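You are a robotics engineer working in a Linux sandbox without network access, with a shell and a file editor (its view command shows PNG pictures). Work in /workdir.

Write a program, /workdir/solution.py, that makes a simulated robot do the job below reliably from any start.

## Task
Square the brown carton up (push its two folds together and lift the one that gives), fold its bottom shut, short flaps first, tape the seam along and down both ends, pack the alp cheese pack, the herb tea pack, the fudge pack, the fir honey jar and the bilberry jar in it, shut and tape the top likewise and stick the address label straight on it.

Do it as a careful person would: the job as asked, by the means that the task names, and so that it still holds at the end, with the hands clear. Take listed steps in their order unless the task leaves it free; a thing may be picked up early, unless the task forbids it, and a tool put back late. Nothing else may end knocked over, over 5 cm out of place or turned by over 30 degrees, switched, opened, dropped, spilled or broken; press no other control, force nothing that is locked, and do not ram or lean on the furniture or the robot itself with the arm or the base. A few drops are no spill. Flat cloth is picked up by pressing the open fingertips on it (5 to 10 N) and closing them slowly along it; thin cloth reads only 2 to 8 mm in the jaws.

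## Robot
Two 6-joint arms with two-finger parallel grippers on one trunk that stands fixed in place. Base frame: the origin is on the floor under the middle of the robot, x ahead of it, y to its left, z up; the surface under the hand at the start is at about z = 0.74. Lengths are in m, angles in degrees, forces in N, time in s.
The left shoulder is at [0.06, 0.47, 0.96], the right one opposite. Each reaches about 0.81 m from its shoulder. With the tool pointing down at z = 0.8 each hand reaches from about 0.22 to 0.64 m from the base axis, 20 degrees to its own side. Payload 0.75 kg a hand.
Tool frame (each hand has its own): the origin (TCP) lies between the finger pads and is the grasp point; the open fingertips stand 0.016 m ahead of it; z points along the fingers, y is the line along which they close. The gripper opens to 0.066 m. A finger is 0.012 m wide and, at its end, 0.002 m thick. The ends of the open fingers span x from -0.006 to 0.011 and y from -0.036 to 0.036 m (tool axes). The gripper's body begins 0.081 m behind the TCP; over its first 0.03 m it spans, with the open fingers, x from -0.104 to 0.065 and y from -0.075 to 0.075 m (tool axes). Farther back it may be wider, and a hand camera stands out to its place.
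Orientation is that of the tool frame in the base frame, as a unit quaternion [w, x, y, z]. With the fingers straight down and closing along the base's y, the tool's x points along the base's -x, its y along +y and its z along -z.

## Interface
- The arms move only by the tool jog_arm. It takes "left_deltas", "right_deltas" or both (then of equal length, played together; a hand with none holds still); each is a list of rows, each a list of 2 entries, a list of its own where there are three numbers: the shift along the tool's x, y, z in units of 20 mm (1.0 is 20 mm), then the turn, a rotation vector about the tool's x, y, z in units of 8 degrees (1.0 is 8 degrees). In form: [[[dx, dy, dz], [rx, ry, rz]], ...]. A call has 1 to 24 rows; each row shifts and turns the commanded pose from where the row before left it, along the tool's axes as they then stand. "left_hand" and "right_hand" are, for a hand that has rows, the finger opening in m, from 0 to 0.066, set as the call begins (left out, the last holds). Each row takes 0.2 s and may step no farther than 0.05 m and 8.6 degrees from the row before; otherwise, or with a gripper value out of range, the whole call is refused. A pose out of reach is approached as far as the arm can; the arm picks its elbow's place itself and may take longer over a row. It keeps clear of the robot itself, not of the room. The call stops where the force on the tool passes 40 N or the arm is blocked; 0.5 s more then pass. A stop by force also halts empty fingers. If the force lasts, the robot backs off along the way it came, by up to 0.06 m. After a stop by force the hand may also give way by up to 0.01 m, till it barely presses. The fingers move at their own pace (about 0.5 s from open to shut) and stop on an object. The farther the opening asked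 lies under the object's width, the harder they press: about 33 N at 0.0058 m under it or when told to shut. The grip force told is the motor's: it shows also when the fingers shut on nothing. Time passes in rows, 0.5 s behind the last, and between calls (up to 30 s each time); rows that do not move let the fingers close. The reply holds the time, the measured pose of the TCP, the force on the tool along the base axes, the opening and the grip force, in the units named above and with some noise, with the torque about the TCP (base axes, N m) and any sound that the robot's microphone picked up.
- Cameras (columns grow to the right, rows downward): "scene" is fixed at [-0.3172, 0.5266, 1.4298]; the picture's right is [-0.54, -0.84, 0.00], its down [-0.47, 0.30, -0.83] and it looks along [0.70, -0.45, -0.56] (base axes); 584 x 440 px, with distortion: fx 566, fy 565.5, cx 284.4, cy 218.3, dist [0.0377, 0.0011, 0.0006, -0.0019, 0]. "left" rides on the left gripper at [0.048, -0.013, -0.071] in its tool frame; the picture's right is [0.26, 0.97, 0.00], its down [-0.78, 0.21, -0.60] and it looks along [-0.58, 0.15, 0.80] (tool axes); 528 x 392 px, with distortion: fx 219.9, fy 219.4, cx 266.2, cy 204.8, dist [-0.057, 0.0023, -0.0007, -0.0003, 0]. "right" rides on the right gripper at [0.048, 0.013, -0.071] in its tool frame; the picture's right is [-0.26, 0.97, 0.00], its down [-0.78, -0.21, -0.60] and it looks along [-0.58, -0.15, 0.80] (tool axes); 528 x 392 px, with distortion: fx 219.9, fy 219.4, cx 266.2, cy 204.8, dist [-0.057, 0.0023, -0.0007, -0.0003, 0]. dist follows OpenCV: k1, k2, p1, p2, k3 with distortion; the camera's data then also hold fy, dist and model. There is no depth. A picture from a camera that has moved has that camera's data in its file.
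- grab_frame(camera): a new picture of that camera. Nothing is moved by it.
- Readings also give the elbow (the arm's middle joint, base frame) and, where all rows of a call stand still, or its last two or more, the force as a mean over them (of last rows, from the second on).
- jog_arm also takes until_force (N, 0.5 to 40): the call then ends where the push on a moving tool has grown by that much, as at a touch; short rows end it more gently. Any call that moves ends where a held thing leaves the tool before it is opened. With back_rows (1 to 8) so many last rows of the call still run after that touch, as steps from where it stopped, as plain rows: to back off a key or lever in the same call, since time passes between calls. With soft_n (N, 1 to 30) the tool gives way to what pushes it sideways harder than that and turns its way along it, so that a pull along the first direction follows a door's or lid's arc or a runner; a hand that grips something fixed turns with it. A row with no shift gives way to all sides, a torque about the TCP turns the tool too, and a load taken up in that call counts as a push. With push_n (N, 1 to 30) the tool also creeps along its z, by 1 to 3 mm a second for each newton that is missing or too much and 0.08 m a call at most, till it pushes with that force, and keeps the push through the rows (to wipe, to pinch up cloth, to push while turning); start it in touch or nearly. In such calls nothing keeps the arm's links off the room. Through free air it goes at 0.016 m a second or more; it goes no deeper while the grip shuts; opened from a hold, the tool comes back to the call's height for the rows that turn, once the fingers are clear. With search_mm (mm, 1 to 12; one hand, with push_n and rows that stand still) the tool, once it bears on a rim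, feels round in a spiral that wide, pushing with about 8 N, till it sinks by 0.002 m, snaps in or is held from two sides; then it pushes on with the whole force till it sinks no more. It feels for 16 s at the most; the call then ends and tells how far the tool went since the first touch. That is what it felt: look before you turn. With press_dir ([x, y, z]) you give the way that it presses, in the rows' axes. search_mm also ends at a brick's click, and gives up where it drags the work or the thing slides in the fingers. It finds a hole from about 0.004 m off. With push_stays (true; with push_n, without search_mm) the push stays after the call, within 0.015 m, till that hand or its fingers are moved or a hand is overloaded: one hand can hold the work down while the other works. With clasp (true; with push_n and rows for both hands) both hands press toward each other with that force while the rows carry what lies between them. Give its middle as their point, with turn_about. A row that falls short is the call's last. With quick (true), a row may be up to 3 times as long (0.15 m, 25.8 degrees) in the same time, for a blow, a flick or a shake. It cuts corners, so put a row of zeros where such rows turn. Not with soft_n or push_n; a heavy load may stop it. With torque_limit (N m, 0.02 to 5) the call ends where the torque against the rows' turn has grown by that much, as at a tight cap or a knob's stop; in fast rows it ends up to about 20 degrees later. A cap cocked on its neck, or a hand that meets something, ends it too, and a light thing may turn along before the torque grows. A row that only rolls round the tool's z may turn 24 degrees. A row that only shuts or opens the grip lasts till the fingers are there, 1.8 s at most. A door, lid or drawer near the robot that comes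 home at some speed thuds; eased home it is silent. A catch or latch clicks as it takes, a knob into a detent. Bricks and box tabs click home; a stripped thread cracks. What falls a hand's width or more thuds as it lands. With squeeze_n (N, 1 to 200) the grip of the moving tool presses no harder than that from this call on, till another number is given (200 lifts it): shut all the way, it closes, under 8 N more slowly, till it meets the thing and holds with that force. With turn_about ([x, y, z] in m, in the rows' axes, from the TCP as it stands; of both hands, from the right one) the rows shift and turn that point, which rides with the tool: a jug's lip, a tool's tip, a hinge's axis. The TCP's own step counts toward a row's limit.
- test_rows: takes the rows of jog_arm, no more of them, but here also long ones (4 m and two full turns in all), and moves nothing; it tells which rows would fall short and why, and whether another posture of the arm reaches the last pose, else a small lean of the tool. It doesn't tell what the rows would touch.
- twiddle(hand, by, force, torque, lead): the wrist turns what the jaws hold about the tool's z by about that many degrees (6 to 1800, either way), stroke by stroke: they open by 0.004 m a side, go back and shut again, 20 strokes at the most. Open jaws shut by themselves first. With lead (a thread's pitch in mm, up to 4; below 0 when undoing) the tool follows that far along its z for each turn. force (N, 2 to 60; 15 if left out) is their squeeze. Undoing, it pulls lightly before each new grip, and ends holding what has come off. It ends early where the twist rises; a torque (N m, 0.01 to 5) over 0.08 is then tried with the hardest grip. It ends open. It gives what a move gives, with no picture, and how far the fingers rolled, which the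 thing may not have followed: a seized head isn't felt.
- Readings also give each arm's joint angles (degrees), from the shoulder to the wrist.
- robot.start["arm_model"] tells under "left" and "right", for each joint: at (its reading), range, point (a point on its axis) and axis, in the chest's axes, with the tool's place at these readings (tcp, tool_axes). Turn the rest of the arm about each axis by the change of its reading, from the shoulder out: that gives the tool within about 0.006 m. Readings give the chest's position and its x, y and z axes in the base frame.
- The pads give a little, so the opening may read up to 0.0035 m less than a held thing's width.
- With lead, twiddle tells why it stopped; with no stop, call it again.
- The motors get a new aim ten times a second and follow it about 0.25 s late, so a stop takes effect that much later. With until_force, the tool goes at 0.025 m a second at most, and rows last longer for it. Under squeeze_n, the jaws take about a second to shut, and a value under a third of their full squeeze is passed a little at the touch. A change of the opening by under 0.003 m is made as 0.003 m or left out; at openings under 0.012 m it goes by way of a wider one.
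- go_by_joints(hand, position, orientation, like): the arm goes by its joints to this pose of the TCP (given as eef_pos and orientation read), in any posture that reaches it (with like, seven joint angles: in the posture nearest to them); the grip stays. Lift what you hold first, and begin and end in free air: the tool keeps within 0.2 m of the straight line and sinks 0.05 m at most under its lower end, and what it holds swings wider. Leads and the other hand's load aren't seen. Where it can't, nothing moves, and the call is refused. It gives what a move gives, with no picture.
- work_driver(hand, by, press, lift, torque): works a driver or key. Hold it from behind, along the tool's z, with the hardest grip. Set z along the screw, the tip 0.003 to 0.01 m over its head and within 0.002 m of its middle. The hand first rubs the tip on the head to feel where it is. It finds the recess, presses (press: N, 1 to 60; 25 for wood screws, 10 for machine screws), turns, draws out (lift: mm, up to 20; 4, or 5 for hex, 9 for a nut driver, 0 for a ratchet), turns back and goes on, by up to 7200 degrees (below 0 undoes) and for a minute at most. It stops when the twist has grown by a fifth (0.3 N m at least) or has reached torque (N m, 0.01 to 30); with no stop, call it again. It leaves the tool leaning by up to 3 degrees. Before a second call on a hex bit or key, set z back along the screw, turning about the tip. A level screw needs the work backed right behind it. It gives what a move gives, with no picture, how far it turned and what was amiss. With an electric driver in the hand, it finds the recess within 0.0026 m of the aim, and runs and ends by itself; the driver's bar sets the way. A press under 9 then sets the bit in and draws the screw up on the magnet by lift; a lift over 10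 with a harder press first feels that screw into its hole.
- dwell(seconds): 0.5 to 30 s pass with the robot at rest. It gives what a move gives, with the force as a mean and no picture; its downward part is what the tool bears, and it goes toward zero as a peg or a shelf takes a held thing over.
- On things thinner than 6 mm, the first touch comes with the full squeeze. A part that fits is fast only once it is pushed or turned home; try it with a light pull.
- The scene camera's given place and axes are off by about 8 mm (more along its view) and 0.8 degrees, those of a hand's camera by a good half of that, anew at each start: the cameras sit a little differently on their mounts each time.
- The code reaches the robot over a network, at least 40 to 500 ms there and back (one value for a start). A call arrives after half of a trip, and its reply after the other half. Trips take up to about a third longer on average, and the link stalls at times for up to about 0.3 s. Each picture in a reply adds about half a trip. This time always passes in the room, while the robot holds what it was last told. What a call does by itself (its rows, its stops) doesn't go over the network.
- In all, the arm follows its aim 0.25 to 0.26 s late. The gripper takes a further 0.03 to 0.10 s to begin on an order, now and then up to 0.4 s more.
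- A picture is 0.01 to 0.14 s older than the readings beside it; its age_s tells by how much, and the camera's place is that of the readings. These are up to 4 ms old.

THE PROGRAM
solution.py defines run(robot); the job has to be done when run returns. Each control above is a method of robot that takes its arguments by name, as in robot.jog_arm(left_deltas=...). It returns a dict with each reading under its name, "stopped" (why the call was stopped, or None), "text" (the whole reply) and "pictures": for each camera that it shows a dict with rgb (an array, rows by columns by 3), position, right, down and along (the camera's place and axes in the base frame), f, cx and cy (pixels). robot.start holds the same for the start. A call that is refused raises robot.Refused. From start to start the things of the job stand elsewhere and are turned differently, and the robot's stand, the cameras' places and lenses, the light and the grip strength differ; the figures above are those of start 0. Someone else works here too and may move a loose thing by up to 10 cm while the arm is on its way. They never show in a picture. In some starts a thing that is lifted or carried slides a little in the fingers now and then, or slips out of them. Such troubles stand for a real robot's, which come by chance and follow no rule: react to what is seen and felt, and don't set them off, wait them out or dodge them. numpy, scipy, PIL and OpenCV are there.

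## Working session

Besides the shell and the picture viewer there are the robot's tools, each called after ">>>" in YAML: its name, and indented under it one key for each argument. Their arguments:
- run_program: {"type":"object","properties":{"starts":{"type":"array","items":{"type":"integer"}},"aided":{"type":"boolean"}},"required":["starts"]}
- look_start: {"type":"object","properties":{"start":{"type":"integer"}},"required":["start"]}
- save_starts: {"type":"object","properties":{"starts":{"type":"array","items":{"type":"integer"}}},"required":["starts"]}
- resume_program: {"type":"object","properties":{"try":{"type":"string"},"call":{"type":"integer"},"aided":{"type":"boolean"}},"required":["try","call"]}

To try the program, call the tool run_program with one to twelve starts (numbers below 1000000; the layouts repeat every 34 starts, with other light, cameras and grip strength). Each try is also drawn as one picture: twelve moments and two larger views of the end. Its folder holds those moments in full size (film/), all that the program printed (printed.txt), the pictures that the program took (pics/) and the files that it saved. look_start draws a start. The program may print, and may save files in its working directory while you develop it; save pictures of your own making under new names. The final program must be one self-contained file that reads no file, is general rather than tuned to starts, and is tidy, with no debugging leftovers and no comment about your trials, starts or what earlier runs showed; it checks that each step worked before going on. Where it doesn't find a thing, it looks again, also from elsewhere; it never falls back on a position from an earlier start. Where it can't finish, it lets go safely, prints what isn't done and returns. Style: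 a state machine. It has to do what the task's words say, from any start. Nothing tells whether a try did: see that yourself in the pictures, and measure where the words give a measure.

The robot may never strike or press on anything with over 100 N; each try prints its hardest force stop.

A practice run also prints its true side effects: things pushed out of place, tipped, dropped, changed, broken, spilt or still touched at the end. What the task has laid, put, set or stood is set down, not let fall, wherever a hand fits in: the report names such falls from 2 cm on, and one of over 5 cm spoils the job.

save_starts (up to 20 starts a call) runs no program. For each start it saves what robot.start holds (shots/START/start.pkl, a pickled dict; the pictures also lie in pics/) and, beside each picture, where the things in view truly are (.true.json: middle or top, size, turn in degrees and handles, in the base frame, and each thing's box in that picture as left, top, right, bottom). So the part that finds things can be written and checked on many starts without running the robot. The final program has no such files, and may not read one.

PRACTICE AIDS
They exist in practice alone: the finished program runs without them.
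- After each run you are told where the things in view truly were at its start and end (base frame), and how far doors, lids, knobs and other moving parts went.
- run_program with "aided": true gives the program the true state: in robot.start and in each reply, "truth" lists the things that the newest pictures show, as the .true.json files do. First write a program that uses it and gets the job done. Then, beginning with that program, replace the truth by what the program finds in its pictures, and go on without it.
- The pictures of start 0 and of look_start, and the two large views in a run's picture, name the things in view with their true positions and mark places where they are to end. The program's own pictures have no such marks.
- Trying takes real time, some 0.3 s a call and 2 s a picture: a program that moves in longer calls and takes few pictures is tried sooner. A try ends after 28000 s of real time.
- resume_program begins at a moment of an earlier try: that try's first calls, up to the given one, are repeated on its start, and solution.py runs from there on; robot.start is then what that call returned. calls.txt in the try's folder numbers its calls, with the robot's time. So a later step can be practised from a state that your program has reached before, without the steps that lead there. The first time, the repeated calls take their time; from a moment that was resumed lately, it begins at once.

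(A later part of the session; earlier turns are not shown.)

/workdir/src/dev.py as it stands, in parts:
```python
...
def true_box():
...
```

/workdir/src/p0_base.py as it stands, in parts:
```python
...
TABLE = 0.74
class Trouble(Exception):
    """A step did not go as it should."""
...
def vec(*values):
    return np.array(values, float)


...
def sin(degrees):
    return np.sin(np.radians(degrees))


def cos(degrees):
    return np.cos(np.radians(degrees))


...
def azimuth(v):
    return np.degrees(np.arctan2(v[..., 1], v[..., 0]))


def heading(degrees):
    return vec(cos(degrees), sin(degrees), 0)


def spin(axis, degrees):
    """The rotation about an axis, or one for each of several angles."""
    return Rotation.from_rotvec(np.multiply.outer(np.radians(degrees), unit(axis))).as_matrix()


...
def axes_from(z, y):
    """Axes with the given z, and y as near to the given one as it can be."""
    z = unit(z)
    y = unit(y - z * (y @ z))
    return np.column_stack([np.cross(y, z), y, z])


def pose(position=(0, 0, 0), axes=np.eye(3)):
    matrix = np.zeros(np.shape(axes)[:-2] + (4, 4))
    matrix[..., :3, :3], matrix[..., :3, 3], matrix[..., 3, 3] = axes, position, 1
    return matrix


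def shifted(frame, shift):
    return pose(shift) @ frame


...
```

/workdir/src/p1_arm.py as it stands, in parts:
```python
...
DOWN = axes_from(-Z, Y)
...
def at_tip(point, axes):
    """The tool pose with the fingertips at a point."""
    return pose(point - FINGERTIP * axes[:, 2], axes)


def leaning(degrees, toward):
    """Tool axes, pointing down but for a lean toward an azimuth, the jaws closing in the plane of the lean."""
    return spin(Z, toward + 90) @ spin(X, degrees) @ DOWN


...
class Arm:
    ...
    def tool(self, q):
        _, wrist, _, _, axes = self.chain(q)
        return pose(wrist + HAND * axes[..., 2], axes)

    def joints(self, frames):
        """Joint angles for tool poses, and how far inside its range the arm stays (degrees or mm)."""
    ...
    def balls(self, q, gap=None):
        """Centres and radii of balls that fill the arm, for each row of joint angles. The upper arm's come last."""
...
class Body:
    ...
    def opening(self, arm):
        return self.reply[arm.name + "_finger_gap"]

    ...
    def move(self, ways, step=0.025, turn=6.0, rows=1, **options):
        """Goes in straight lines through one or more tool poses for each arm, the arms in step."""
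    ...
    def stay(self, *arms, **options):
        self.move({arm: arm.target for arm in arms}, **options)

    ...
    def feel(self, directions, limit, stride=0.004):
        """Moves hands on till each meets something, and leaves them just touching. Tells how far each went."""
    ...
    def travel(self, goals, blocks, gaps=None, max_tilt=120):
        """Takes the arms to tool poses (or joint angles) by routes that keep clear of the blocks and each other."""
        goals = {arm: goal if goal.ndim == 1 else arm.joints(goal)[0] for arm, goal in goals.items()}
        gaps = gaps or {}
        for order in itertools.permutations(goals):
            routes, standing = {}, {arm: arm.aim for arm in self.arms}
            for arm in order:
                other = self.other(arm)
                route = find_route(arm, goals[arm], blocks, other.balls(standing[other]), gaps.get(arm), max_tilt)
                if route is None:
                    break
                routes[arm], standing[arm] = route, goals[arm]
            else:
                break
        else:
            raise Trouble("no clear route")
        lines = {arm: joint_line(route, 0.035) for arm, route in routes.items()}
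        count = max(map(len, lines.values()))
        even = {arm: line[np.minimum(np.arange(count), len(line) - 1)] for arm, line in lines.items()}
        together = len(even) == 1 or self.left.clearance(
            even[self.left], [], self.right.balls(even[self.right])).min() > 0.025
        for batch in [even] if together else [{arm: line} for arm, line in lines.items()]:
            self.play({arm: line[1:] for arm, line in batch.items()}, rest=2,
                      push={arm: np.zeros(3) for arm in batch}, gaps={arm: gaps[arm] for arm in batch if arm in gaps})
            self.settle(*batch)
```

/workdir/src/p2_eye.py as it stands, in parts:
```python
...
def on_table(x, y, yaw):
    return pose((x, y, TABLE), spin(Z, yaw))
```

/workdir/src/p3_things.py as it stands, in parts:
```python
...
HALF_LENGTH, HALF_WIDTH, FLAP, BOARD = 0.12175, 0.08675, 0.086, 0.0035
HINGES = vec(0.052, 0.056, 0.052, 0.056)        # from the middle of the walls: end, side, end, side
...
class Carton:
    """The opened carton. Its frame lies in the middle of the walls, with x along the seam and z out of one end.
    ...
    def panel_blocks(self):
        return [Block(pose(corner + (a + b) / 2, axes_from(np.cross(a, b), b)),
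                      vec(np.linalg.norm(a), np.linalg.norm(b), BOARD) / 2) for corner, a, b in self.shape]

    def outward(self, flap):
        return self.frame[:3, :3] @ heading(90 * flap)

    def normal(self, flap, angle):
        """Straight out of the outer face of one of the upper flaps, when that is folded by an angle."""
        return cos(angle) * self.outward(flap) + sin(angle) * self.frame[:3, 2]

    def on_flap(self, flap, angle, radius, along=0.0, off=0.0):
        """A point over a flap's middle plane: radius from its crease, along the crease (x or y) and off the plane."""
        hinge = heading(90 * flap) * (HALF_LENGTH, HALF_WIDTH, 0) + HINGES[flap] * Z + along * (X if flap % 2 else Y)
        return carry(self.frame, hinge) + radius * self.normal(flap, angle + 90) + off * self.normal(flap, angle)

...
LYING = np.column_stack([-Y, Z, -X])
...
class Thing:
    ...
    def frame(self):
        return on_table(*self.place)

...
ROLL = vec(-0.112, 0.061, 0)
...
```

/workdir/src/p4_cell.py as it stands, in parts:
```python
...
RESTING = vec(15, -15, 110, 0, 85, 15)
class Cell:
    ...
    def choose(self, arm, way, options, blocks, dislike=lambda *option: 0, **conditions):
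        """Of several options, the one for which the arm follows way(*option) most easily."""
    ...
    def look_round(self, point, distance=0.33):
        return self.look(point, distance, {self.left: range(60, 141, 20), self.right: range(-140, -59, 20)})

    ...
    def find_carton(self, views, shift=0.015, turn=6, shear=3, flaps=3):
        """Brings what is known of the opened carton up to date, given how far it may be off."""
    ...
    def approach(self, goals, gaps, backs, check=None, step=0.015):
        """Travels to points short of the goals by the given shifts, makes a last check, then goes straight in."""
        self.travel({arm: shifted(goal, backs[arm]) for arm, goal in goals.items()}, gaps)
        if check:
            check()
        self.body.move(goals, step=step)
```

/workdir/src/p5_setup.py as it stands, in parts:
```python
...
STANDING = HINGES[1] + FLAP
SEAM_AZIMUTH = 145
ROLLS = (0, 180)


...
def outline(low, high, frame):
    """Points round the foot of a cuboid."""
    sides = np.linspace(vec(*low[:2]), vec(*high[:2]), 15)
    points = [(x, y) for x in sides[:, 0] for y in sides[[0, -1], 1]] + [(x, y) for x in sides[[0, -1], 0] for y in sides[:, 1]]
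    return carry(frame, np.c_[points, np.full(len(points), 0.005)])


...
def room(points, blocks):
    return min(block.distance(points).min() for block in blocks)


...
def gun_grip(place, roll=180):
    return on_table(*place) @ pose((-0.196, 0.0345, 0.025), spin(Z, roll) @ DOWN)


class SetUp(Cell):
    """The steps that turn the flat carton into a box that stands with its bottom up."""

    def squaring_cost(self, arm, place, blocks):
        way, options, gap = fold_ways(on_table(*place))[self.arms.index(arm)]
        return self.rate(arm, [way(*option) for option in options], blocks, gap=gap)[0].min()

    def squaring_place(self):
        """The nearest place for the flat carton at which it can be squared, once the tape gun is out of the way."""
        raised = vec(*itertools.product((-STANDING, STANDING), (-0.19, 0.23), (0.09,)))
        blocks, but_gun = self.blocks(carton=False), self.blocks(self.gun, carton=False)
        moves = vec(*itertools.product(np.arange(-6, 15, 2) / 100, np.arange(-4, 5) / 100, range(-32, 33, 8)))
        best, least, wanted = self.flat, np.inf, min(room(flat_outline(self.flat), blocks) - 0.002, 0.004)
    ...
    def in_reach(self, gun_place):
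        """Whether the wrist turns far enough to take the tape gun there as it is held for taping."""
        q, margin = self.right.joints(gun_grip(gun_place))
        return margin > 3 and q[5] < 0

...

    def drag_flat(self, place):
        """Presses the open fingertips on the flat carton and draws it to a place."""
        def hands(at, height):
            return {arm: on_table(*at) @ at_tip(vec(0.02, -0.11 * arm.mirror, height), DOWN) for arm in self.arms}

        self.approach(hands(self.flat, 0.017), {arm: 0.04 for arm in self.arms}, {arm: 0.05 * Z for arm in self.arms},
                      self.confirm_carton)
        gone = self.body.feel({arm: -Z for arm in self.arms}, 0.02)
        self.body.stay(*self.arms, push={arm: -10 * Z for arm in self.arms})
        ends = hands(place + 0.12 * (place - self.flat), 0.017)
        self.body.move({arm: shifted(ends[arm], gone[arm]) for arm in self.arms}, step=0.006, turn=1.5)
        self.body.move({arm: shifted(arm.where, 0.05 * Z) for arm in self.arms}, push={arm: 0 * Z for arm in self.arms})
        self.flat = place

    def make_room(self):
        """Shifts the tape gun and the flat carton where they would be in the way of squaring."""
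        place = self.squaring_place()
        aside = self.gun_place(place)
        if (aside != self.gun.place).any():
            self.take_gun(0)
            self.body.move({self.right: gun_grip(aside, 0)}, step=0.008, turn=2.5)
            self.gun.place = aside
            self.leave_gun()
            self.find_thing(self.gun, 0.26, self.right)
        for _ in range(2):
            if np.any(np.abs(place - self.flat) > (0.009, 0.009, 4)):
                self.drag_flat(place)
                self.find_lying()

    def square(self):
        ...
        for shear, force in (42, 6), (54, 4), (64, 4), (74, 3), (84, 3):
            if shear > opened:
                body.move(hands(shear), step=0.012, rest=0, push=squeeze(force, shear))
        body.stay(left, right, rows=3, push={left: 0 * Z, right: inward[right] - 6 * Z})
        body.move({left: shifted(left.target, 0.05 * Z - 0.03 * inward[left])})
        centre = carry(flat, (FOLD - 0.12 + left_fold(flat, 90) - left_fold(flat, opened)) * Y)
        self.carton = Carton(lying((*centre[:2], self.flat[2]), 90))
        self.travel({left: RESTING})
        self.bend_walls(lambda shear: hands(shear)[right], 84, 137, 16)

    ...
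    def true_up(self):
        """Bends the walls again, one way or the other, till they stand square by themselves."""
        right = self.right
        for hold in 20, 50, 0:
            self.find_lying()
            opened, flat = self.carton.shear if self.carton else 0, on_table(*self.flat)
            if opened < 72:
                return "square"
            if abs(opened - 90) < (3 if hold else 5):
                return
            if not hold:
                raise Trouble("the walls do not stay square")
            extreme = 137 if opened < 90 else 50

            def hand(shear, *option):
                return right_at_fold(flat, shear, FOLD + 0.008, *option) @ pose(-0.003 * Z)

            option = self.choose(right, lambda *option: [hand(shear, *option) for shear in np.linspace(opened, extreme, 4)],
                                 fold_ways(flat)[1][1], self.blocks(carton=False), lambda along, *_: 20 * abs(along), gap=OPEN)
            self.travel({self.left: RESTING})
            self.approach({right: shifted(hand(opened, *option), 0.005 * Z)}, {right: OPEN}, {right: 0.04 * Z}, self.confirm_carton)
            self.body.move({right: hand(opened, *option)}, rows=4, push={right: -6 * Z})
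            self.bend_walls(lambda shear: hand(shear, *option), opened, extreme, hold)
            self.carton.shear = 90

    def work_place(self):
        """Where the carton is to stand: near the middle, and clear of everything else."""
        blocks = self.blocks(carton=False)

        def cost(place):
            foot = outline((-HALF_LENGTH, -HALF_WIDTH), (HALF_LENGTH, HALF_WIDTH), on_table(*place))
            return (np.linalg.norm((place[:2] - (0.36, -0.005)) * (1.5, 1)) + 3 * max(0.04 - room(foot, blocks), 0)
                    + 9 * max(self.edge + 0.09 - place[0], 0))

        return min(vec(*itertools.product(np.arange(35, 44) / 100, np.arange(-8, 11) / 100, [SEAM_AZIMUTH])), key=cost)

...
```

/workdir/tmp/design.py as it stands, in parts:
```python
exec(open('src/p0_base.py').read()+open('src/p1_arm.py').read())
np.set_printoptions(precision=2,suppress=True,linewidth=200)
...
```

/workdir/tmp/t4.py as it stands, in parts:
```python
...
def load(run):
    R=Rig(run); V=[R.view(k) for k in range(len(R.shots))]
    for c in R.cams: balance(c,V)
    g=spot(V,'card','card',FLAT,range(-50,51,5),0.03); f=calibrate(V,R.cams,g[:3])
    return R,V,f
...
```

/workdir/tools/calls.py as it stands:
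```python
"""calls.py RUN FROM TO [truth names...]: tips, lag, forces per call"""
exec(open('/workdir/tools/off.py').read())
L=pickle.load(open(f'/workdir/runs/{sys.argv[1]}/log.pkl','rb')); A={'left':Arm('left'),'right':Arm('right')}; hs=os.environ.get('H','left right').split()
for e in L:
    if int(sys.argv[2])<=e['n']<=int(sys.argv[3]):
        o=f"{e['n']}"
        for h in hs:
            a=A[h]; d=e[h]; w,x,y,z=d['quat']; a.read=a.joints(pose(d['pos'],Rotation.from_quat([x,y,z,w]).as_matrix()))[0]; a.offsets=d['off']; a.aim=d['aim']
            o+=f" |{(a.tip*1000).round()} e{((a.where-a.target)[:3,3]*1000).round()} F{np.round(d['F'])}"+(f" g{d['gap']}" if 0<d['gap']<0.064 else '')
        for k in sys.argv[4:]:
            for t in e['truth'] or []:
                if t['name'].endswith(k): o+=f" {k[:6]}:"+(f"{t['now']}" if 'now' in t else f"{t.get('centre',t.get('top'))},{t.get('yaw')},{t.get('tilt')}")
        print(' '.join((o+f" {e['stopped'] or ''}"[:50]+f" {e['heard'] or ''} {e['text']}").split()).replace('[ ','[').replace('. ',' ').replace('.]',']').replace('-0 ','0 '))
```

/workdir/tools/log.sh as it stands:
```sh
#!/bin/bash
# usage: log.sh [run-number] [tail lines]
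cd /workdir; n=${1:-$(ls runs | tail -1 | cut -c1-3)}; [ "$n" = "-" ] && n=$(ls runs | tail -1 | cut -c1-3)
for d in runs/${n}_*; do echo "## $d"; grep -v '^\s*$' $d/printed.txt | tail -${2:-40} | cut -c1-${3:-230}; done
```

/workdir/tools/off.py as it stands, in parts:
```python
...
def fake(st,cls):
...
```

>>> run_program:
  starts: [4,8,19]
  aided: true

```text
start 4: the program ran to its end; ended at 172 s after 103 calls; force stops 0; side effects: none; picture: runs/055_start4/film.png
truly, at the start (base frame, m): brown carton middle [0.271, 0.074, 0.742], turned -78.0 degrees; alp cheese pack middle [0.249, 0.256, 0.761], turned 179.0 degrees; brown carton inside top [0.222, 0.064, 0.828], turned -78.0 degrees; herb tea pack middle [0.317, 0.451, 0.762], turned -71.0 degrees; fudge pack middle [0.364, 0.299, 0.756], turned -11.0 degrees; fir honey jar middle [0.474, 0.462, 0.764], turned -168.0 degrees; bilberry jar middle [0.515, 0.333, 0.764], turned -174.0 degrees; address label middle [0.265, -0.484, 0.815], turned -121.0 degrees; brown carton back top flap middle [0.402, -0.072, 0.752], turned to 0.0 degrees (shut 90.0, open 0.0); brown carton back wall middle [0.305, -0.092, 0.752], turned to 178.0 degrees (shut 90.0, open 0.0); brown carton front top flap middle [0.368, 0.095, 0.742], turned to 0.0 degrees (shut 90.0, open 0.0); brown carton left top flap middle [0.357, 0.128, 0.749], turned to 0.0 degrees (shut 90.0, open 0.0); brown carton left wall middle [0.264, 0.109, 0.749], turned to 2.0 degrees (shut 90.0, open 0.0); brown carton back bottom flap middle [0.209, -0.112, 0.752], turned to 0.0 degrees (shut 90.0, open 0.0); brown carton left bottom flap middle [0.171, 0.089, 0.749], turned to 0.0 degrees (shut 90.0, open 0.0); leaflet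 middle [0.702, 0.076, 0.873], turned -95.0 degrees
truly, at the end (base frame, m): brown carton middle [0.281, -0.067, 0.881], turned -36.0 degrees; alp cheese pack middle [0.249, 0.256, 0.761], turned 179.0 degrees; brown carton inside top [0.332, 0.003, 0.931], turned -36.0 degrees; herb tea pack middle [0.317, 0.451, 0.762], turned -71.0 degrees; fudge pack middle [0.364, 0.299, 0.756], turned -11.0 degrees; fir honey jar middle [0.474, 0.462, 0.764], turned -168.0 degrees; bilberry jar middle [0.515, 0.333, 0.764], turned -174.0 degrees; address label middle [0.265, -0.484, 0.815], turned -121.0 degrees; brown carton right bottom flap middle [0.44, -0.077, 0.976], turned to 0.0 degrees (shut 90.0, open 0.0); brown carton left bottom flap middle [0.243, 0.067, 0.976], turned to -0.0 degrees (shut 90.0, open 0.0); brown carton back bottom flap middle [0.403, 0.057, 0.98], turned to -0.5 degrees (shut 90.0, open 0.0); brown carton right wall middle [0.44, -0.076, 0.881], turned to 81.2 degrees (shut 90.0, open 0.0); brown carton front bottom flap middle [0.281, -0.067, 0.98], turned to 0.2 degrees (shut 90.0, open 0.0); brown carton left wall middle [0.243, 0.067, 0.881], turned to 81.2 degrees (shut 90.0, open 0.0); brown carton back wall middle [0.402, 0.057, 0.881], turned to 98.8 degrees (shut 90.0, open 0.0); brown carton right top flap middle [0.44, -0.077, 0.787], turned to -0.0 degrees (shut 90.0, open 0.0)
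truly, parts that move: brown carton back top flap turns from 90 (shut) to 0 (open) degrees: 0 at the start, 0 to 0.1 on the way, 0.1 at the end; brown carton back wall turns from 90 (shut) to 0 (open) degrees: 178 at the start, 45 to 178 on the way, 98.8 at the end; brown carton front top flap turns from 90 (shut) to 0 (open) degrees: 0 at the start, 0 to 0.9 on the way, 0.9 at the end; brown carton left top flap turns from 90 (shut) to 0 (open) degrees: 0 at the start, 0 to 0 on the way, -0 at the end; brown carton left wall turns from 90 (shut) to 0 (open) degrees: 2 at the start, 2 to 135 on the way, 81.2 at the end; brown carton back bottom flap turns from 90 (shut) to 0 (open) degrees: 0 at the start, -1.8 to 3.9 on the way, -0.5 at the end; brown carton left bottom flap turns from 90 (shut) to 0 (open) degrees: 0 at the start, 0 to 0 on the way, -0 at the end; brown carton front bottom flap turns from 90 (shut) to 0 (open) degrees: 0 at the start, 0 to 0.2 on the way, 0.2 at the end

start 8: the program ran to its end; ended at 100 s after 60 calls; force stops 0; side effects: w carton back is still touched; w carton left is still touched; picture: runs/055_start8/film.png
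truly, at the start (base frame, m): brown carton middle [0.307, -0.055, 0.742], turned -59.0 degrees; alp cheese pack middle [0.343, 0.34, 0.761], turned 3.0 degrees; brown carton inside top [0.265, -0.081, 0.828], turned -59.0 degrees; herb tea pack middle [0.582, 0.154, 0.762], turned -50.0 degrees; fudge pack middle [0.334, 0.189, 0.756], turned 69.0 degrees; fir honey jar middle [0.227, 0.194, 0.764], turned -135.0 degrees; bilberry jar middle [0.426, 0.223, 0.764], turned -172.0 degrees; address label middle [0.289, -0.568, 0.815], turned -72.0 degrees; brown carton back wall middle [0.395, -0.201, 0.752], turned to 178.0 degrees (shut 90.0, open 0.0); brown carton back top flap middle [0.479, -0.15, 0.752], turned to 0.0 degrees (shut 90.0, open 0.0); brown carton back bottom flap middle [0.31, -0.252, 0.752], turned to 0.0 degrees (shut 90.0, open 0.0); red tape gun middle [0.469, -0.379, 0.769], turned 10.0 degrees; brown carton left top flap middle [0.371, 0.024, 0.749], turned to 0.0 degrees (shut 90.0, open 0.0); brown carton front top flap middle [0.392, -0.004, 0.742], turned to 0.0 degrees (shut 90.0, open 0.0); brown carton left wall middle [0.289, -0.025, 0.749], turned to 2.0 degrees (shut 90.0, open 0.0); brown carton front bottom flap middle [0.222, -0.106, 0.742], turned to 0.0 degrees (shut 90.0, open 0.0)
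truly, at the end (base frame, m): brown carton middle [0.307, -0.056, 0.742], turned -59.0 degrees; alp cheese pack middle [0.343, 0.34, 0.761], turned 3.0 degrees; brown carton inside top [0.265, -0.081, 0.828], turned -59.0 degrees; herb tea pack middle [0.582, 0.154, 0.762], turned -50.0 degrees; fudge pack middle [0.334, 0.189, 0.756], turned 69.0 degrees; fir honey jar middle [0.227, 0.194, 0.764], turned -135.0 degrees; bilberry jar middle [0.426, 0.223, 0.764], turned -172.0 degrees; address label middle [0.289, -0.568, 0.815], turned -72.0 degrees; brown carton left wall middle [0.289, -0.026, 0.749], turned to 2.0 degrees (shut 90.0, open 0.0); brown carton back wall middle [0.395, -0.201, 0.752], turned to 178.0 degrees (shut 90.0, open 0.0); brown carton left top flap middle [0.37, 0.023, 0.749], turned to 0.0 degrees (shut 90.0, open 0.0); brown carton front top flap middle [0.392, -0.005, 0.742], turned to 0.0 degrees (shut 90.0, open 0.0); brown carton back top flap middle [0.48, -0.15, 0.752], turned to 0.0 degrees (shut 90.0, open 0.0); brown carton left bottom flap middle [0.208, -0.075, 0.749], turned to 0.0 degrees (shut 90.0, open 0.0); brown carton back bottom flap middle [0.311, -0.252, 0.752], turned to 0.0 degrees (shut 90.0, open 0.0); brown carton front bottom flap middle [0.223, -0.107, 0.742], turned to 0.0 degrees (shut 90.0, open 0.0)
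truly, parts that move: brown carton back wall turns from 90 (shut) to 0 (open) degrees: 178 at the start, 178 to 178 on the way, 178 at the end; brown carton back top flap turns from 90 (shut) to 0 (open) degrees: 0 at the start, 0 to 0 on the way, 0 at the end; brown carton back bottom flap turns from 90 (shut) to 0 (open) degrees: 0 at the start, 0 to 0 on the way, 0 at the end; brown carton left top flap turns from 90 (shut) to 0 (open) degrees: 0 at the start, 0 to 0 on the way, 0 at the end; brown carton front top flap turns from 90 (shut) to 0 (open) degrees: 0 at the start, 0 to 0 on the way, 0 at the end; brown carton left wall turns from 90 (shut) to 0 (open) degrees: 2 at the start, 2 to 2 on the way, 2 at the end; brown carton front bottom flap turns from 90 (shut) to 0 (open) degrees: 0 at the start, 0 to 0 on the way, 0 at the end; brown carton left bottom flap turns from 90 (shut) to 0 (open) degrees: 0 at the start, 0 to 0 on the way, 0 at the end

start 19: the program ran to its end; ended at 74 s after 42 calls; force stops 0; side effects: none; picture: runs/055_start19/film.png
truly, at the start (base frame, m): brown carton middle [0.454, 0.193, 0.742], turned -85.0 degrees; alp cheese pack middle [0.413, 0.384, 0.761], turned 50.0 degrees; brown carton inside top [0.404, 0.189, 0.828], turned -85.0 degrees; herb tea pack middle [0.594, 0.365, 0.762], turned -34.0 degrees; fudge pack middle [0.616, 0.505, 0.756], turned 20.0 degrees; fir honey jar middle [0.458, 0.491, 0.764], turned 47.0 degrees; bilberry jar middle [0.714, 0.472, 0.764], turned -84.0 degrees; address label middle [0.527, -0.366, 0.815], turned -110.0 degrees; brown carton back bottom flap middle [0.37, 0.015, 0.752], turned to 0.0 degrees (shut 90.0, open 0.0); brown carton front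 bottom flap middle [0.355, 0.185, 0.742], turned to 0.0 degrees (shut 90.0, open 0.0); brown carton back wall middle [0.468, 0.023, 0.752], turned to 178.0 degrees (shut 90.0, open 0.0); brown carton left bottom flap middle [0.356, 0.22, 0.749], turned to 0.0 degrees (shut 90.0, open 0.0); brown carton left wall middle [0.451, 0.228, 0.749], turned to 2.0 degrees (shut 90.0, open 0.0); brown carton back top flap middle [0.567, 0.032, 0.752], turned to 0.0 degrees (shut 90.0, open 0.0); brown carton front top flap middle [0.552, 0.201, 0.742], turned to 0.0 degrees (shut 90.0, open 0.0); brown carton left top flap middle [0.546, 0.236, 0.749], turned to 0.0 degrees (shut 90.0, open 0.0)
truly, at the end (base frame, m): brown carton middle [0.454, 0.193, 0.742], turned -85.0 degrees; alp cheese pack middle [0.413, 0.384, 0.761], turned 50.0 degrees; herb tea pack middle [0.594, 0.365, 0.762], turned -34.0 degrees; fudge pack middle [0.616, 0.505, 0.756], turned 20.0 degrees; fir honey jar middle [0.458, 0.491, 0.764], turned 47.0 degrees; bilberry jar middle [0.714, 0.472, 0.764], turned -84.0 degrees; address label middle [0.527, -0.366, 0.815], turned -110.0 degrees; brown carton left wall middle [0.451, 0.228, 0.749], turned to 2.0 degrees (shut 90.0, open 0.0); brown carton back wall middle [0.468, 0.023, 0.752], turned to 178.0 degrees (shut 90.0, open 0.0); brown carton left top flap middle [0.546, 0.236, 0.749], turned to 0.0 degrees (shut 90.0, open 0.0); brown carton front top flap middle [0.552, 0.201, 0.742], turned to 0.0 degrees (shut 90.0, open 0.0); brown carton back bottom flap middle [0.37, 0.015, 0.752], turned to 0.0 degrees (shut 90.0, open 0.0); brown carton left bottom flap middle [0.356, 0.22, 0.749], turned to 0.0 degrees (shut 90.0, open 0.0); brown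 carton back top flap middle [0.567, 0.032, 0.752], turned to 0.0 degrees (shut 90.0, open 0.0); brown carton front bottom flap middle [0.355, 0.185, 0.742], turned to 0.0 degrees (shut 90.0, open 0.0); red tape gun middle [0.55, -0.18, 0.769], turned -1.0 degrees
truly, parts that move: brown carton back bottom flap turns from 90 (shut) to 0 (open) degrees: 0 at the start, 0 to 0 on the way, 0 at the end; brown carton front bottom flap turns from 90 (shut) to 0 (open) degrees: 0 at the start, 0 to 0 on the way, 0 at the end; brown carton back wall turns from 90 (shut) to 0 (open) degrees: 178 at the start, 178 to 178 on the way, 178 at the end; brown carton left bottom flap turns from 90 (shut) to 0 (open) degrees: 0 at the start, 0 to 0 on the way, 0 at the end; brown carton left wall turns from 90 (shut) to 0 (open) degrees: 2 at the start, 2 to 2 on the way, 2 at the end; brown carton back top flap turns from 90 (shut) to 0 (open) degrees: 0 at the start, 0 to 0 on the way, 0 at the end; brown carton front top flap turns from 90 (shut) to 0 (open) degrees: 0 at the start, 0 to 0 on the way, 0 at the end; brown carton left top flap turns from 90 (shut) to 0 (open) degrees: 0 at the start, 0 to 0 on the way, 0 at the end
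```

```bash
cd /workdir; bash tools/log.sh - 40 200
```

```text
## runs/055_start19
[0 0s] survey
[37 54s] make_room
[42 73s] confirm carton [-0.002 -0.002] 0.92 163
EXC Trouble("the right arm can't follow its way") [('drive', 1586), ('step', 1516), ('make_room', 1331), ('drag_flat', 1310), ('approach', 1177), ('move', 404)]
calls 42 real 83s cpu 13s
## runs/055_start4
[0 0s] survey
[37 54s] make_room
[41 71s] confirm carton [-0.001 -0.001] 0.42 147
[52 85s] flat [0.353 -0.049 2.283] 0.87
[52 85s] square
[56 87s] flat [0.353 -0.049 2.269] 0.87
[56 87s] dict_values([(0, 26, 0, 180), (0, 0, 0, 0)])
[60 92s] confirm carton [-0.001 -0.001] 0.78 231
[64 97s] table [0 0 0.001] [0 0 0.001]
[70 106s] lag -0.0003 30.8
[81 130s] true_up
[85 133s] box [0.347 -0.036 0.828] az 93 sh 88 [0 0 0 0] sup 0.81 | true [0.343 -0.039 0.828] az 93 up -0.00 bW92 lW88 rW88
[85 133s] box [0.347 -0.037 0.828] az 93 sh 88 [0 0 -0 0] sup 0.80 | true [0.343 -0.039 0.828] az 93 up -0.00 bW92 lW88 rW88
[85 133s] stand_up
[91 144s] confirm carton [0.002 -0 ] 0.55 275
[102 165s] box [0.349 -0.001 0.882] az 144 sh 82 [1 1 2 -0] sup 0.74 | true [0.343 -0.004 0.881] az 144 up -1.00 bW99 lW81 rW81
[102 165s] fold_bottom
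EXC Trouble('a pose was out of reach') [('drive', 1586), ('step', 1516), ('fold_bottom', 1499), ('fold_short_flaps', 1491), ('approach', 1174), ('travel', 1021), ('travel', 454), ('play', 373), ('send
calls 103 real 208s cpu 17s
## runs/055_start8
[0 0s] survey
[36 51s] make_room
[39 73s] thing tape gun [0.621 -0.405 9.685] [0.76 0.54] ([0.469, -0.379, 0.769], 10.0)
[43 76s] confirm tape gun [0 0.001] 0.62 356
[51 89s] thing tape gun [0.6 -0.527 -13.245] [0.71 0.64] ([0.47, -0.442, 0.769], -14.0)
[55 94s] confirm carton [-0.001 0 ] 0.71 154
EXC Trouble("the left arm can't follow its way") [('drive', 1586), ('step', 1516), ('make_room', 1331), ('drag_flat', 1315), ('move', 404)]
calls 60 real 117s cpu 21s
```

```bash
cd /workdir; H=left python tools/calls.py 055_start4 76 103 "left wall" "back wall" | cut -c1-170;  python - <<'EOF'
import pickle,numpy as np
L=pickle.load(open('/workdir/runs/055_start4/log.pkl','rb'))
for e in L[-1:]: print(e['n'],[(e[h]['q'],e[h]['aim'].round()) for h in('left','right')])
print([(e['n'],e['t']) for e in L[-30:]])
EOF
```

```text
76 |[348 115 752] e[2 -1 -1] F[0 2 0] left w:86.4 back w:93.6
77 |[346 148 802] e[1 3 -1] F[2 -3 -4] left w:84.1 back w:95.9
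78 |[328 399 1026] e[-2 1 3] F[2 0 -3] left w:84.1 back w:95.9
79 |[328 399 1028] e[-2 2 4] F[2 -1 -1] left w:135.0 back w:45.0
80 |[328 399 1028] e[-1 2 5] F[3 -1 -1] left w:135.0 back w:45.0
81 |[329 399 1029] e[-1 2 5] F[2 -1 -1] left w:88.6 back w:91.4
82 |[347 167 1024] e[2 1 -2] F[-1 1 0] left w:88.3 back w:91.7
86 |[348 166 1024] e[2 0 -1] F[-2 0 0] left w:88.3 back w:91.7
87 |[242 9 967] e[1 1 -6] F[0 0 2] g0.0395 left w:88.3 back w:91.7
88 |[189 -31 913] e[1 -1 -3] F[1 7 6] g0.0395 left w:88.3 back w:91.7
92 |[233 -48 911] e[-1 0 -4] F[0 4 3] g0.0395 back w:91.7
93 |[233 -51 913] e[-1 -2 -2] F[-1 2 5] g0.0028 back w:92.3
94 |[388 -7 1067] e[-1 1 -12] F[2 -5 1] g0.0024 back w:92.3
95 |[413 57 1005] e[-2 0 -10] F[4 -6 2] g0.0024 back w:98.2
96 |[413 58 1003] e[-2 1 -0] F[1 -3 10] g0.0024 back w:98.8
97 |[413 59 1002] e[-2 2 -1] F[-1 1 0] g0.0304 back w:98.8
98 |[397 72 1069] e[2 1 -9] F[1 0 -2] g0.0304 back w:98.8
99 |[320 77 1090] e[2 1 -6] F[2 -1 -2] back w:98.8
103 |[231 84 1053] e[-1 0 -1] F[1 -5 2] left w:81.2 back w:98.8 time: 171.5 left_eef_pos: [0.2228, 0.0846, 1.0696] left_orientation: [0.136, 0.285, 0.948, -0.044] left_co
103 [([71.8, 2.4, 0.0, 86.9, -10.0, 77.8, 39.3], array([ 71.,   2.,  87., -10.,  77.,  36.])), ([43.2, 46.6, 0.0, 18.2, 1.7, 105.9, 74.0], array([ 42.,  47.,  15.,   4., 107.,  75.]))]
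[(65, 98.3), (66, 100.1), (67, 101.5), (68, 102.9), (69, 104.4), (70, 106.2), (71, 107.6), (72, 108.8), (73, 109.9), (74, 111.1), (75, 112.0), (76, 113.4), (77, 114.8), (78, 118.8), (79, 124.2), (80, 126.4), (81, 130.0), (82, 133.2), (86, 136.7), (87, 142.2), (88, 144.0), (92, 146.1), (93, 148.2), (94, 153.8), (95, 156.4), (96, 158.0), (97, 159.8), (98, 161.8), (99, 165.4), (103, 171.5)]
```

```bash
cd /workdir; python - <<'EOF'
s=open('src/p5_setup.py').read()
a=s.index('    def drag_flat(self, place):'); b=s.index('    def make_room(self):')
s=s[:a]+'''    def drag_flat(self, place):
        """Presses the open fingertips on the flat carton and draws it to a place."""
        starts, ends = {}, {}
        for arm in self.arms:
            def way(along, across, roll):
                hand = at_tip(vec(along, -across * arm.mirror, 0.017), spin(Z, roll) @ DOWN)
                return [on_table(*at) @ hand for at in (self.flat, place + 0.12 * (place - self.flat))]

            options = itertools.product((0.02, -0.03, -0.09), (0.11, 0.15), (0, -60 * arm.mirror))
            starts[arm], ends[arm] = way(*self.choose(arm, way, options, self.blocks(carton=False),
                                                      lambda along, *_: 3 * abs(along), gap=0.04))
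        self.approach(starts, {arm: 0.04 for arm in self.arms}, {arm: 0.05 * Z for arm in self.arms}, self.confirm_carton)
        gone = self.body.feel({arm: -Z for arm in self.arms}, 0.02)
        self.body.stay(*self.arms, push={arm: -10 * Z for arm in self.arms})
        self.body.move({arm: shifted(ends[arm], gone[arm]) for arm in self.arms}, step=0.006, turn=1.5)
        self.body.move({arm: shifted(arm.where, 0.05 * Z) for arm in self.arms}, push={arm: 0 * Z for arm in self.arms})
        self.flat = place

'''+s[b:]
s=s.replace('''            if abs(opened - 90) < (3 if hold else 5):''','''            if abs(opened - 92) < (3.5 if hold else 6):''')
s=s.replace("84, 137, 16)","84, 137, 24)").replace("for hold in 20, 50, 0:","for hold in 40, 80, 0:")
a=s.index('    def work_place(self):')
s=s[:a]+'''    def work_place(self, wanted):
        """Where the carton is to stand: near the point wanted, and clear of everything else."""
        blocks = self.blocks(carton=False) + replace(self.gun, place=self.gun_home).blocks

        def cost(place):
            foot = outline((-HALF_LENGTH, -HALF_WIDTH), (HALF_LENGTH, HALF_WIDTH), on_table(*place))
            return (np.linalg.norm((place[:2] - wanted) * (1.5, 1)) + 3 * max(0.035 - room(foot, blocks), 0)
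                    + 9 * max(self.edge + 0.085 - place[0], 0))

        return min(vec(*itertools.product(np.arange(34, 44) / 100, np.arange(-9, 11) / 100, [SEAM_AZIMUTH])), key=cost)

    def carry_carton(self, frames):
        """Takes the carton by its flap at +y, leads it through some frames and sets it down in the last of them."""
        body, left = self.body, self.left

        def way(slant, along, roll):
            grip = pose((along, HALF_WIDTH, HINGES[1] + 0.072), spin(Y, slant) @ axes_from(-Z, Y) @ spin(Z, roll))
            return [frames[0] @ grip @ pose(-0.05 * Z)] + [frame @ grip for frame in frames]

        self.travel({self.right: RESTING})
        options = itertools.product(range(-48, 49, 12), (0,), ROLLS)
        poses = way(*self.choose(left, way, options, self.blocks(carton=False), lambda slant, *_: abs(slant) / 100,
                                 gap=0.04, other=self.right.balls(RESTING)))
        self.approach({left: poses[1]}, {left: 0.04}, {left: (poses[0] - poses[1])[:3, 3]}, self.confirm_carton)
        body.grip(left, 0)
        if not 0.0005 < body.opening(left) < 0.006:
            raise Trouble("the flap is not in the hand")
        body.move({left: poses[2:4]}, step=0.015, turn=4, rest=0, push={left: 1.5 * Z})
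        body.move({left: poses[4:-1]}, step=0.015, turn=4, rest=3)
        body.move({left: shifted(poses[-1], 0.003 * Z)}, step=0.006, rest=2, push={left: 0 * Z})
        body.grip(left, 0.03)
        body.move({left: shifted(left.target @ pose(-0.06 * Z), 0.02 * Z)}, step=0.015)

    def stand_up(self):
        """Takes the lying carton by its uppermost bottom flap and stands it on its other end."""
        start, goal = self.carton.frame, self.work_place(BOTTOM_PLACE)
        yaw = azimuth(-start[:3, 2])
        stages = [(0, 0, 0, 0), (15, 0.1, 0, 0.01), (28, 0.2, 0.07, 0.02), (40, 0.3, 0.15, 0.03), (53, 0.42, 0.3, 0.04),
                  (65, 0.55, 0.45, 0.05), (85, 0.8, 0.8, 0.045), (90, 1, 1, 0.035), (90, 1, 1, 0)]
        self.carry_carton([pose((*(start[:2, 3] + moved * (goal[:2] - start[:2, 3])),
                                 TABLE + lift + STANDING * sin(pitch) + (HALF_WIDTH + BOARD / 2) * cos(pitch)),
                                spin(Z, yaw + turned * (goal[2] - 90 - yaw)) @ spin(Y, pitch) @ LYING)
                           for pitch, moved, turned, lift in stages])
        self.carton = Carton(on_table(*goal) @ pose(STANDING * Z), self.carton.shear)
'''
s=s.replace('''SEAM_AZIMUTH = 145
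''','''SEAM_AZIMUTH = 145
BOTTOM_PLACE, TOP_PLACE = vec(0.355, -0.06), vec(0.35, 0)
''')
s=s.replace('''        place = self.squaring_place()
        aside''','''        if self.gun_home is None:
            self.gun_home = next((place for place in (self.gun.moved(vec(0, 0, -turn)) for turn in range(0, 25, 2))
                                  if self.in_reach(place)), self.gun.place)
        place = self.squaring_place()
        aside''')
s=s.replace('''    """The steps that turn the flat carton into a box that stands with its bottom up."""
''','''    """The steps that turn the flat carton into a box that stands with its bottom up."""

    gun_home = None         # where the tape gun is to be put back
''')
open('src/p5_setup.py','w').write(s)
s=open('src/p1_arm.py').read()
s=s.replace('''        gaps = gaps or {}
        for order''','''        gaps = gaps or {}
        if any(arm.joints(arm.tool(q))[1] < -3 or q[2] < 16 for arm, q in goals.items()):
            raise Trouble("a goal is out of reach")
        for order''')
open('src/p1_arm.py','w').write(s)
EOF
cat > src/p6_shut.py <<'EOF'


# ---------------------------------------------------------------- shutting and taping

END = HALF_LENGTH + BOARD / 2
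TOP = HINGES[1] + BOARD
ROLLER, ROLLER_RADIUS = vec(0, 0, 0.029), 0.0115
GUN_DROOP = 46              # the gun turns in the jaws by its own weight, till its handle meets the palm
GUN_BALLS = vec((0, 0, 0.014, 0.016), (0, 0, 0.044, 0.016), (-0.03, 0.015, 0.029, 0.033), (-0.065, 0.03, 0.029, 0.033),
                *[(*(ROLL + 0.025 * heading(a))[:2], 0.029, 0.037) for a in (0, 90, 180, 270)])


def fingertip_on(point, normal, axes):
    """The pose in which the shut fingertips just touch a board whose middle plane passes through a point."""
    return at_tip(point + (BOARD / 2 + np.abs(normal @ axes[:, :2]) @ (0.006, 0.002)) * normal, axes)


def gun_in_hand(droop=GUN_DROOP, shift=(0, 0, 0)):
    grip = np.linalg.inv(on_table(0, 0, 0)) @ gun_grip((0, 0, 0))
    return pose(vec(0.002, 0, 0.006) + shift, spin(Y, -droop)) @ np.linalg.inv(grip)


def roller_at(carton, along, up, tilt):
    """The gun's frame with its roller over the seam, up above the carton's top, and its handle tilted ahead."""
    return carton.frame @ pose((along, 0, TOP + up), spin(Y, tilt) @ np.column_stack([-Z, -X, Y])) @ pose(-ROLLER)


class Shut(SetUp):
    """The steps that fold the flaps at the carton's upper end and tape them down."""

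    packed = False
    held = None             # the tape gun's frame in that of the right hand

    def inspect(self, shift=0.012, flaps=6):
        self.find_carton(self.look_round(self.carton.frame[:3, 3] + 0.04 * Z), shift, 400 * shift, 4, flaps)

    def flap_way(self, arm, flap, stages, alongs, leans, lean_out=0):
        """The easiest way for a shut hand over a flap, as a function of the flap's angle and the radius it is pushed at."""
        carton = self.carton

        def hand(angle, radius, along, lean, swing, roll):
            point = carton.on_flap(flap, angle, radius, along)
            axes = leaning(lean, azimuth(arm.shoulder - carton.frame[:3, 3]) + swing) @ spin(Z, roll)
            axes = spin(np.cross(Z, carton.outward(flap)), lean_out * np.interp(angle, (60, 130), (1, 0))) @ axes
            return fingertip_on(point, carton.normal(flap, angle), axes)

        def way(*option):
            poses = [hand(*stage, *option) for stage in stages]
            return [shifted(poses[0], 0.04 * Z + 0.015 * carton.outward(flap))] + poses

        others = [block for k, block in enumerate(carton.panel_blocks[:8]) if k != 4 + flap]
        option = self.choose(arm, way, itertools.product(alongs, leans, (-45, -20, 0, 20, 45), range(0, 360, 45)),
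                             self.blocks(carton=False) + others, lambda along, lean, *_: 4 * abs(along) + lean / 100, gap=0)
        say(arm.name, flap, option)
        return lambda angle, radius: hand(angle, radius, *option)

    def push_flaps(self, hands, stages, hold):
        """Pushes two facing flaps in at once, so that the pushes cancel, and holds them while their creases set."""
        flaps = {arm: flap for (arm, flap) in hands}
        starts = {arm: shifted(hand(*stages[0]), 0.015 * self.carton.outward(flap)) for (arm, flap), hand in hands.items()}
        self.approach(starts, {arm: 0 for arm in flaps}, {arm: 0.04 * Z for arm in flaps}, self.confirm_carton)
        self.body.move({arm: [hand(*stage) for stage in stages[1:]] for (arm, _), hand in hands.items()}, step=0.01, rest=hold)
        say('held', true_box(), [((a.where - a.target)[:3, 3] * 1000).round() for a in self.arms])
        back = [stage for stage in stages[-2::-1] if stage[0] > 0.45 * stages[-1][0]]
        self.body.move({arm: [hand(*stage) for stage in back] for (arm, _), hand in hands.items()}, step=0.015, rest=0)
        self.body.move({arm: shifted(arm.target, 0.05 * Z) for arm in flaps})

    def fold_short_flaps(self):
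        self.inspect(0.025)
        for deepest, hold in ((130, 30), (133, 80), (None, 0)) if self.packed else ((134, 25), (148, 40), (None, 0)):
            angles = self.carton.upper[::2]
            if min(angles) > (85 if deepest else 82):
                return
            if deepest is None:
                raise Trouble("the short flaps don't stay down")
            stages = [(angle, np.interp(angle, (90, 115), (0.06, 0.042))) for angle in np.linspace(min(angles) - 4, deepest, 10)]
            hands = {(arm, flap): self.flap_way(arm, flap, stages[::3], (0, -0.03, 0.03), (8, 18, 28, 38))
                     for arm, flap in ((self.left, 0), (self.right, 2))}
            self.push_flaps(hands, stages, hold)
            self.carton.upper[::2], self.carton.shear = 88, 90
            self.inspect(flaps=(8, 5, 8, 5))

    def fold_long_flaps(self):
        self.inspect()
        if min(self.carton.upper[1::2]) > 48:
            return
        stages = [(angle, np.interp(angle, (-40, 0), (0.085, 0.06))) for angle in np.linspace(min(self.carton.upper[1::2]) - 4, 91, 10)]
        hands = {(arm, flap): self.flap_way(arm, flap, stages[::3], alongs, (20, 30, 40))
                 for arm, flap, alongs in ((self.left, 3, (0.035, 0.05)), (self.right, 1, (-0.02, -0.035)))}
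        self.push_flaps(hands, stages, 30)
        self.carton.upper[:] = 90, 62, 90, 62
        self.inspect(flaps=(1, 8, 1, 8))
        if min(self.carton.upper[1::2]) < 48:
            raise Trouble("the long flaps don't stay down")
EOF
cat > src/p9_job.py <<'EOF'


# ---------------------------------------------------------------- the state machine

class Job(Shut):
    STATES = ["survey", "make_room", "square", "true_up", "stand_up", "fold_short_flaps", "fold_long_flaps"]

    def __init__(self, robot):
        super().__init__(robot)
        self.state = self.STATES[0]

    def step(self):
        following = getattr(self, self.state)()
        self.state = following or (self.STATES + ["done"])[self.STATES.index(self.state) + 1]
EOF
cat > tmp/t3.py <<'EOF'
exec(open('/workdir/tools/off.py').read())
c=fake(7,Shut); c.loose=[]
for z in (STANDING,0.057):
  for p in ((0.355,-0.06),(0.355,-0.02),(0.35,0.0),(0.39,-0.02),(0.42,0.0),(0.42,-0.05)):
    c.carton=Carton(on_table(*p,145)@pose(z*Z)); print(z,p,end=' '); out=[]
    say=lambda *a: out.append(a[2])
    st=[(a,np.interp(a,(90,115),(0.06,0.042))) for a in np.linspace(-4,140,4)]
    for arm,f,al,le,s in ((c.left,0,(0,-.03,.03),(8,18,28,38),st),(c.right,2,(0,-.03,.03),(8,18,28,38),st),(c.left,3,(.035,.05),(20,30,40),0),(c.right,1,(-.02,-.035),(20,30,40),0)):
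        if not s: s=[(a,0.06) for a in np.linspace(-4,91,4)]; c.carton.upper[::2]=90
        try: h=c.flap_way(arm,f,s,al,le); out.append(round(float(arm.joints(np.array([h(*x) for x in s]))[1].min())))
        except Trouble: out.append('X')
    print(out)
EOF
python tmp/t3.py
```

```text
0.142 (0.355, -0.06) [(0, 8, 20, 270), 30, (0, 8, -45, 270), 35, (0.035, 20, 0, 225), 38, (-0.02, 20, 45, 0), 49]
0.142 (0.355, -0.02) [(0, 8, 20, 270), 39, (-0.03, 18, -20, 315), 33, (0.035, 20, 0, 225), 45, (-0.02, 20, 20, 315), 47]
0.142 (0.35, 0.0) [(0, 8, 20, 270), 43, (-0.03, 28, -45, 270), 32, (0.035, 20, 0, 225), 44, (-0.02, 20, 20, 315), 44]
0.142 (0.39, -0.02) [(0, 8, 20, 270), 35, (-0.03, 28, -45, 270), 29, (0.035, 20, 0, 225), 41, (-0.02, 20, 20, 315), 43]
0.142 (0.42, 0.0) [(0, 8, 20, 270), 35, (-0.03, 38, -45, 180), 25, (0.035, 20, 0, 225), 41, (-0.02, 20, 20, 315), 36]
0.142 (0.42, -0.05) [(0, 8, 20, 270), 23, (-0.03, 38, -45, 180), 32, (0.035, 20, 0, 225), 32, (-0.02, 20, 20, 315), 44]
0.057 (0.355, -0.06) [(0, 8, 20, 270), 27, (0, 8, -45, 270), 31, (0.035, 20, 0, 225), 33, (-0.02, 20, 45, 0), 39]
0.057 (0.355, -0.02) [(0, 8, 20, 270), 34, (0, 8, -45, 270), 25, (0.035, 20, 0, 225), 32, (-0.02, 20, 45, 0), 37]
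0.057 (0.35, 0.0) [(0, 8, 20, 270), 37, (0, 8, -45, 270), 23, (0.035, 20, -20, 225), 33, (-0.02, 20, 45, 0), 35]
0.057 (0.39, -0.02) [(0, 8, 20, 270), 30, (0, 8, -45, 270), 20, (0.035, 20, 0, 225), 34, (-0.02, 20, 20, 315), 36]
0.057 (0.42, 0.0) [(0, 8, 20, 270), 30, (-0.03, 28, -45, 270), 15, (0.035, 20, 0, 225), 35, (-0.02, 20, 20, 315), 31]
0.057 (0.42, -0.05) [(0, 8, 20, 270), 21, (-0.03, 18, -20, 0), 22, (0.035, 20, 0, 225), 28, (-0.02, 20, 20, 315), 35]
```

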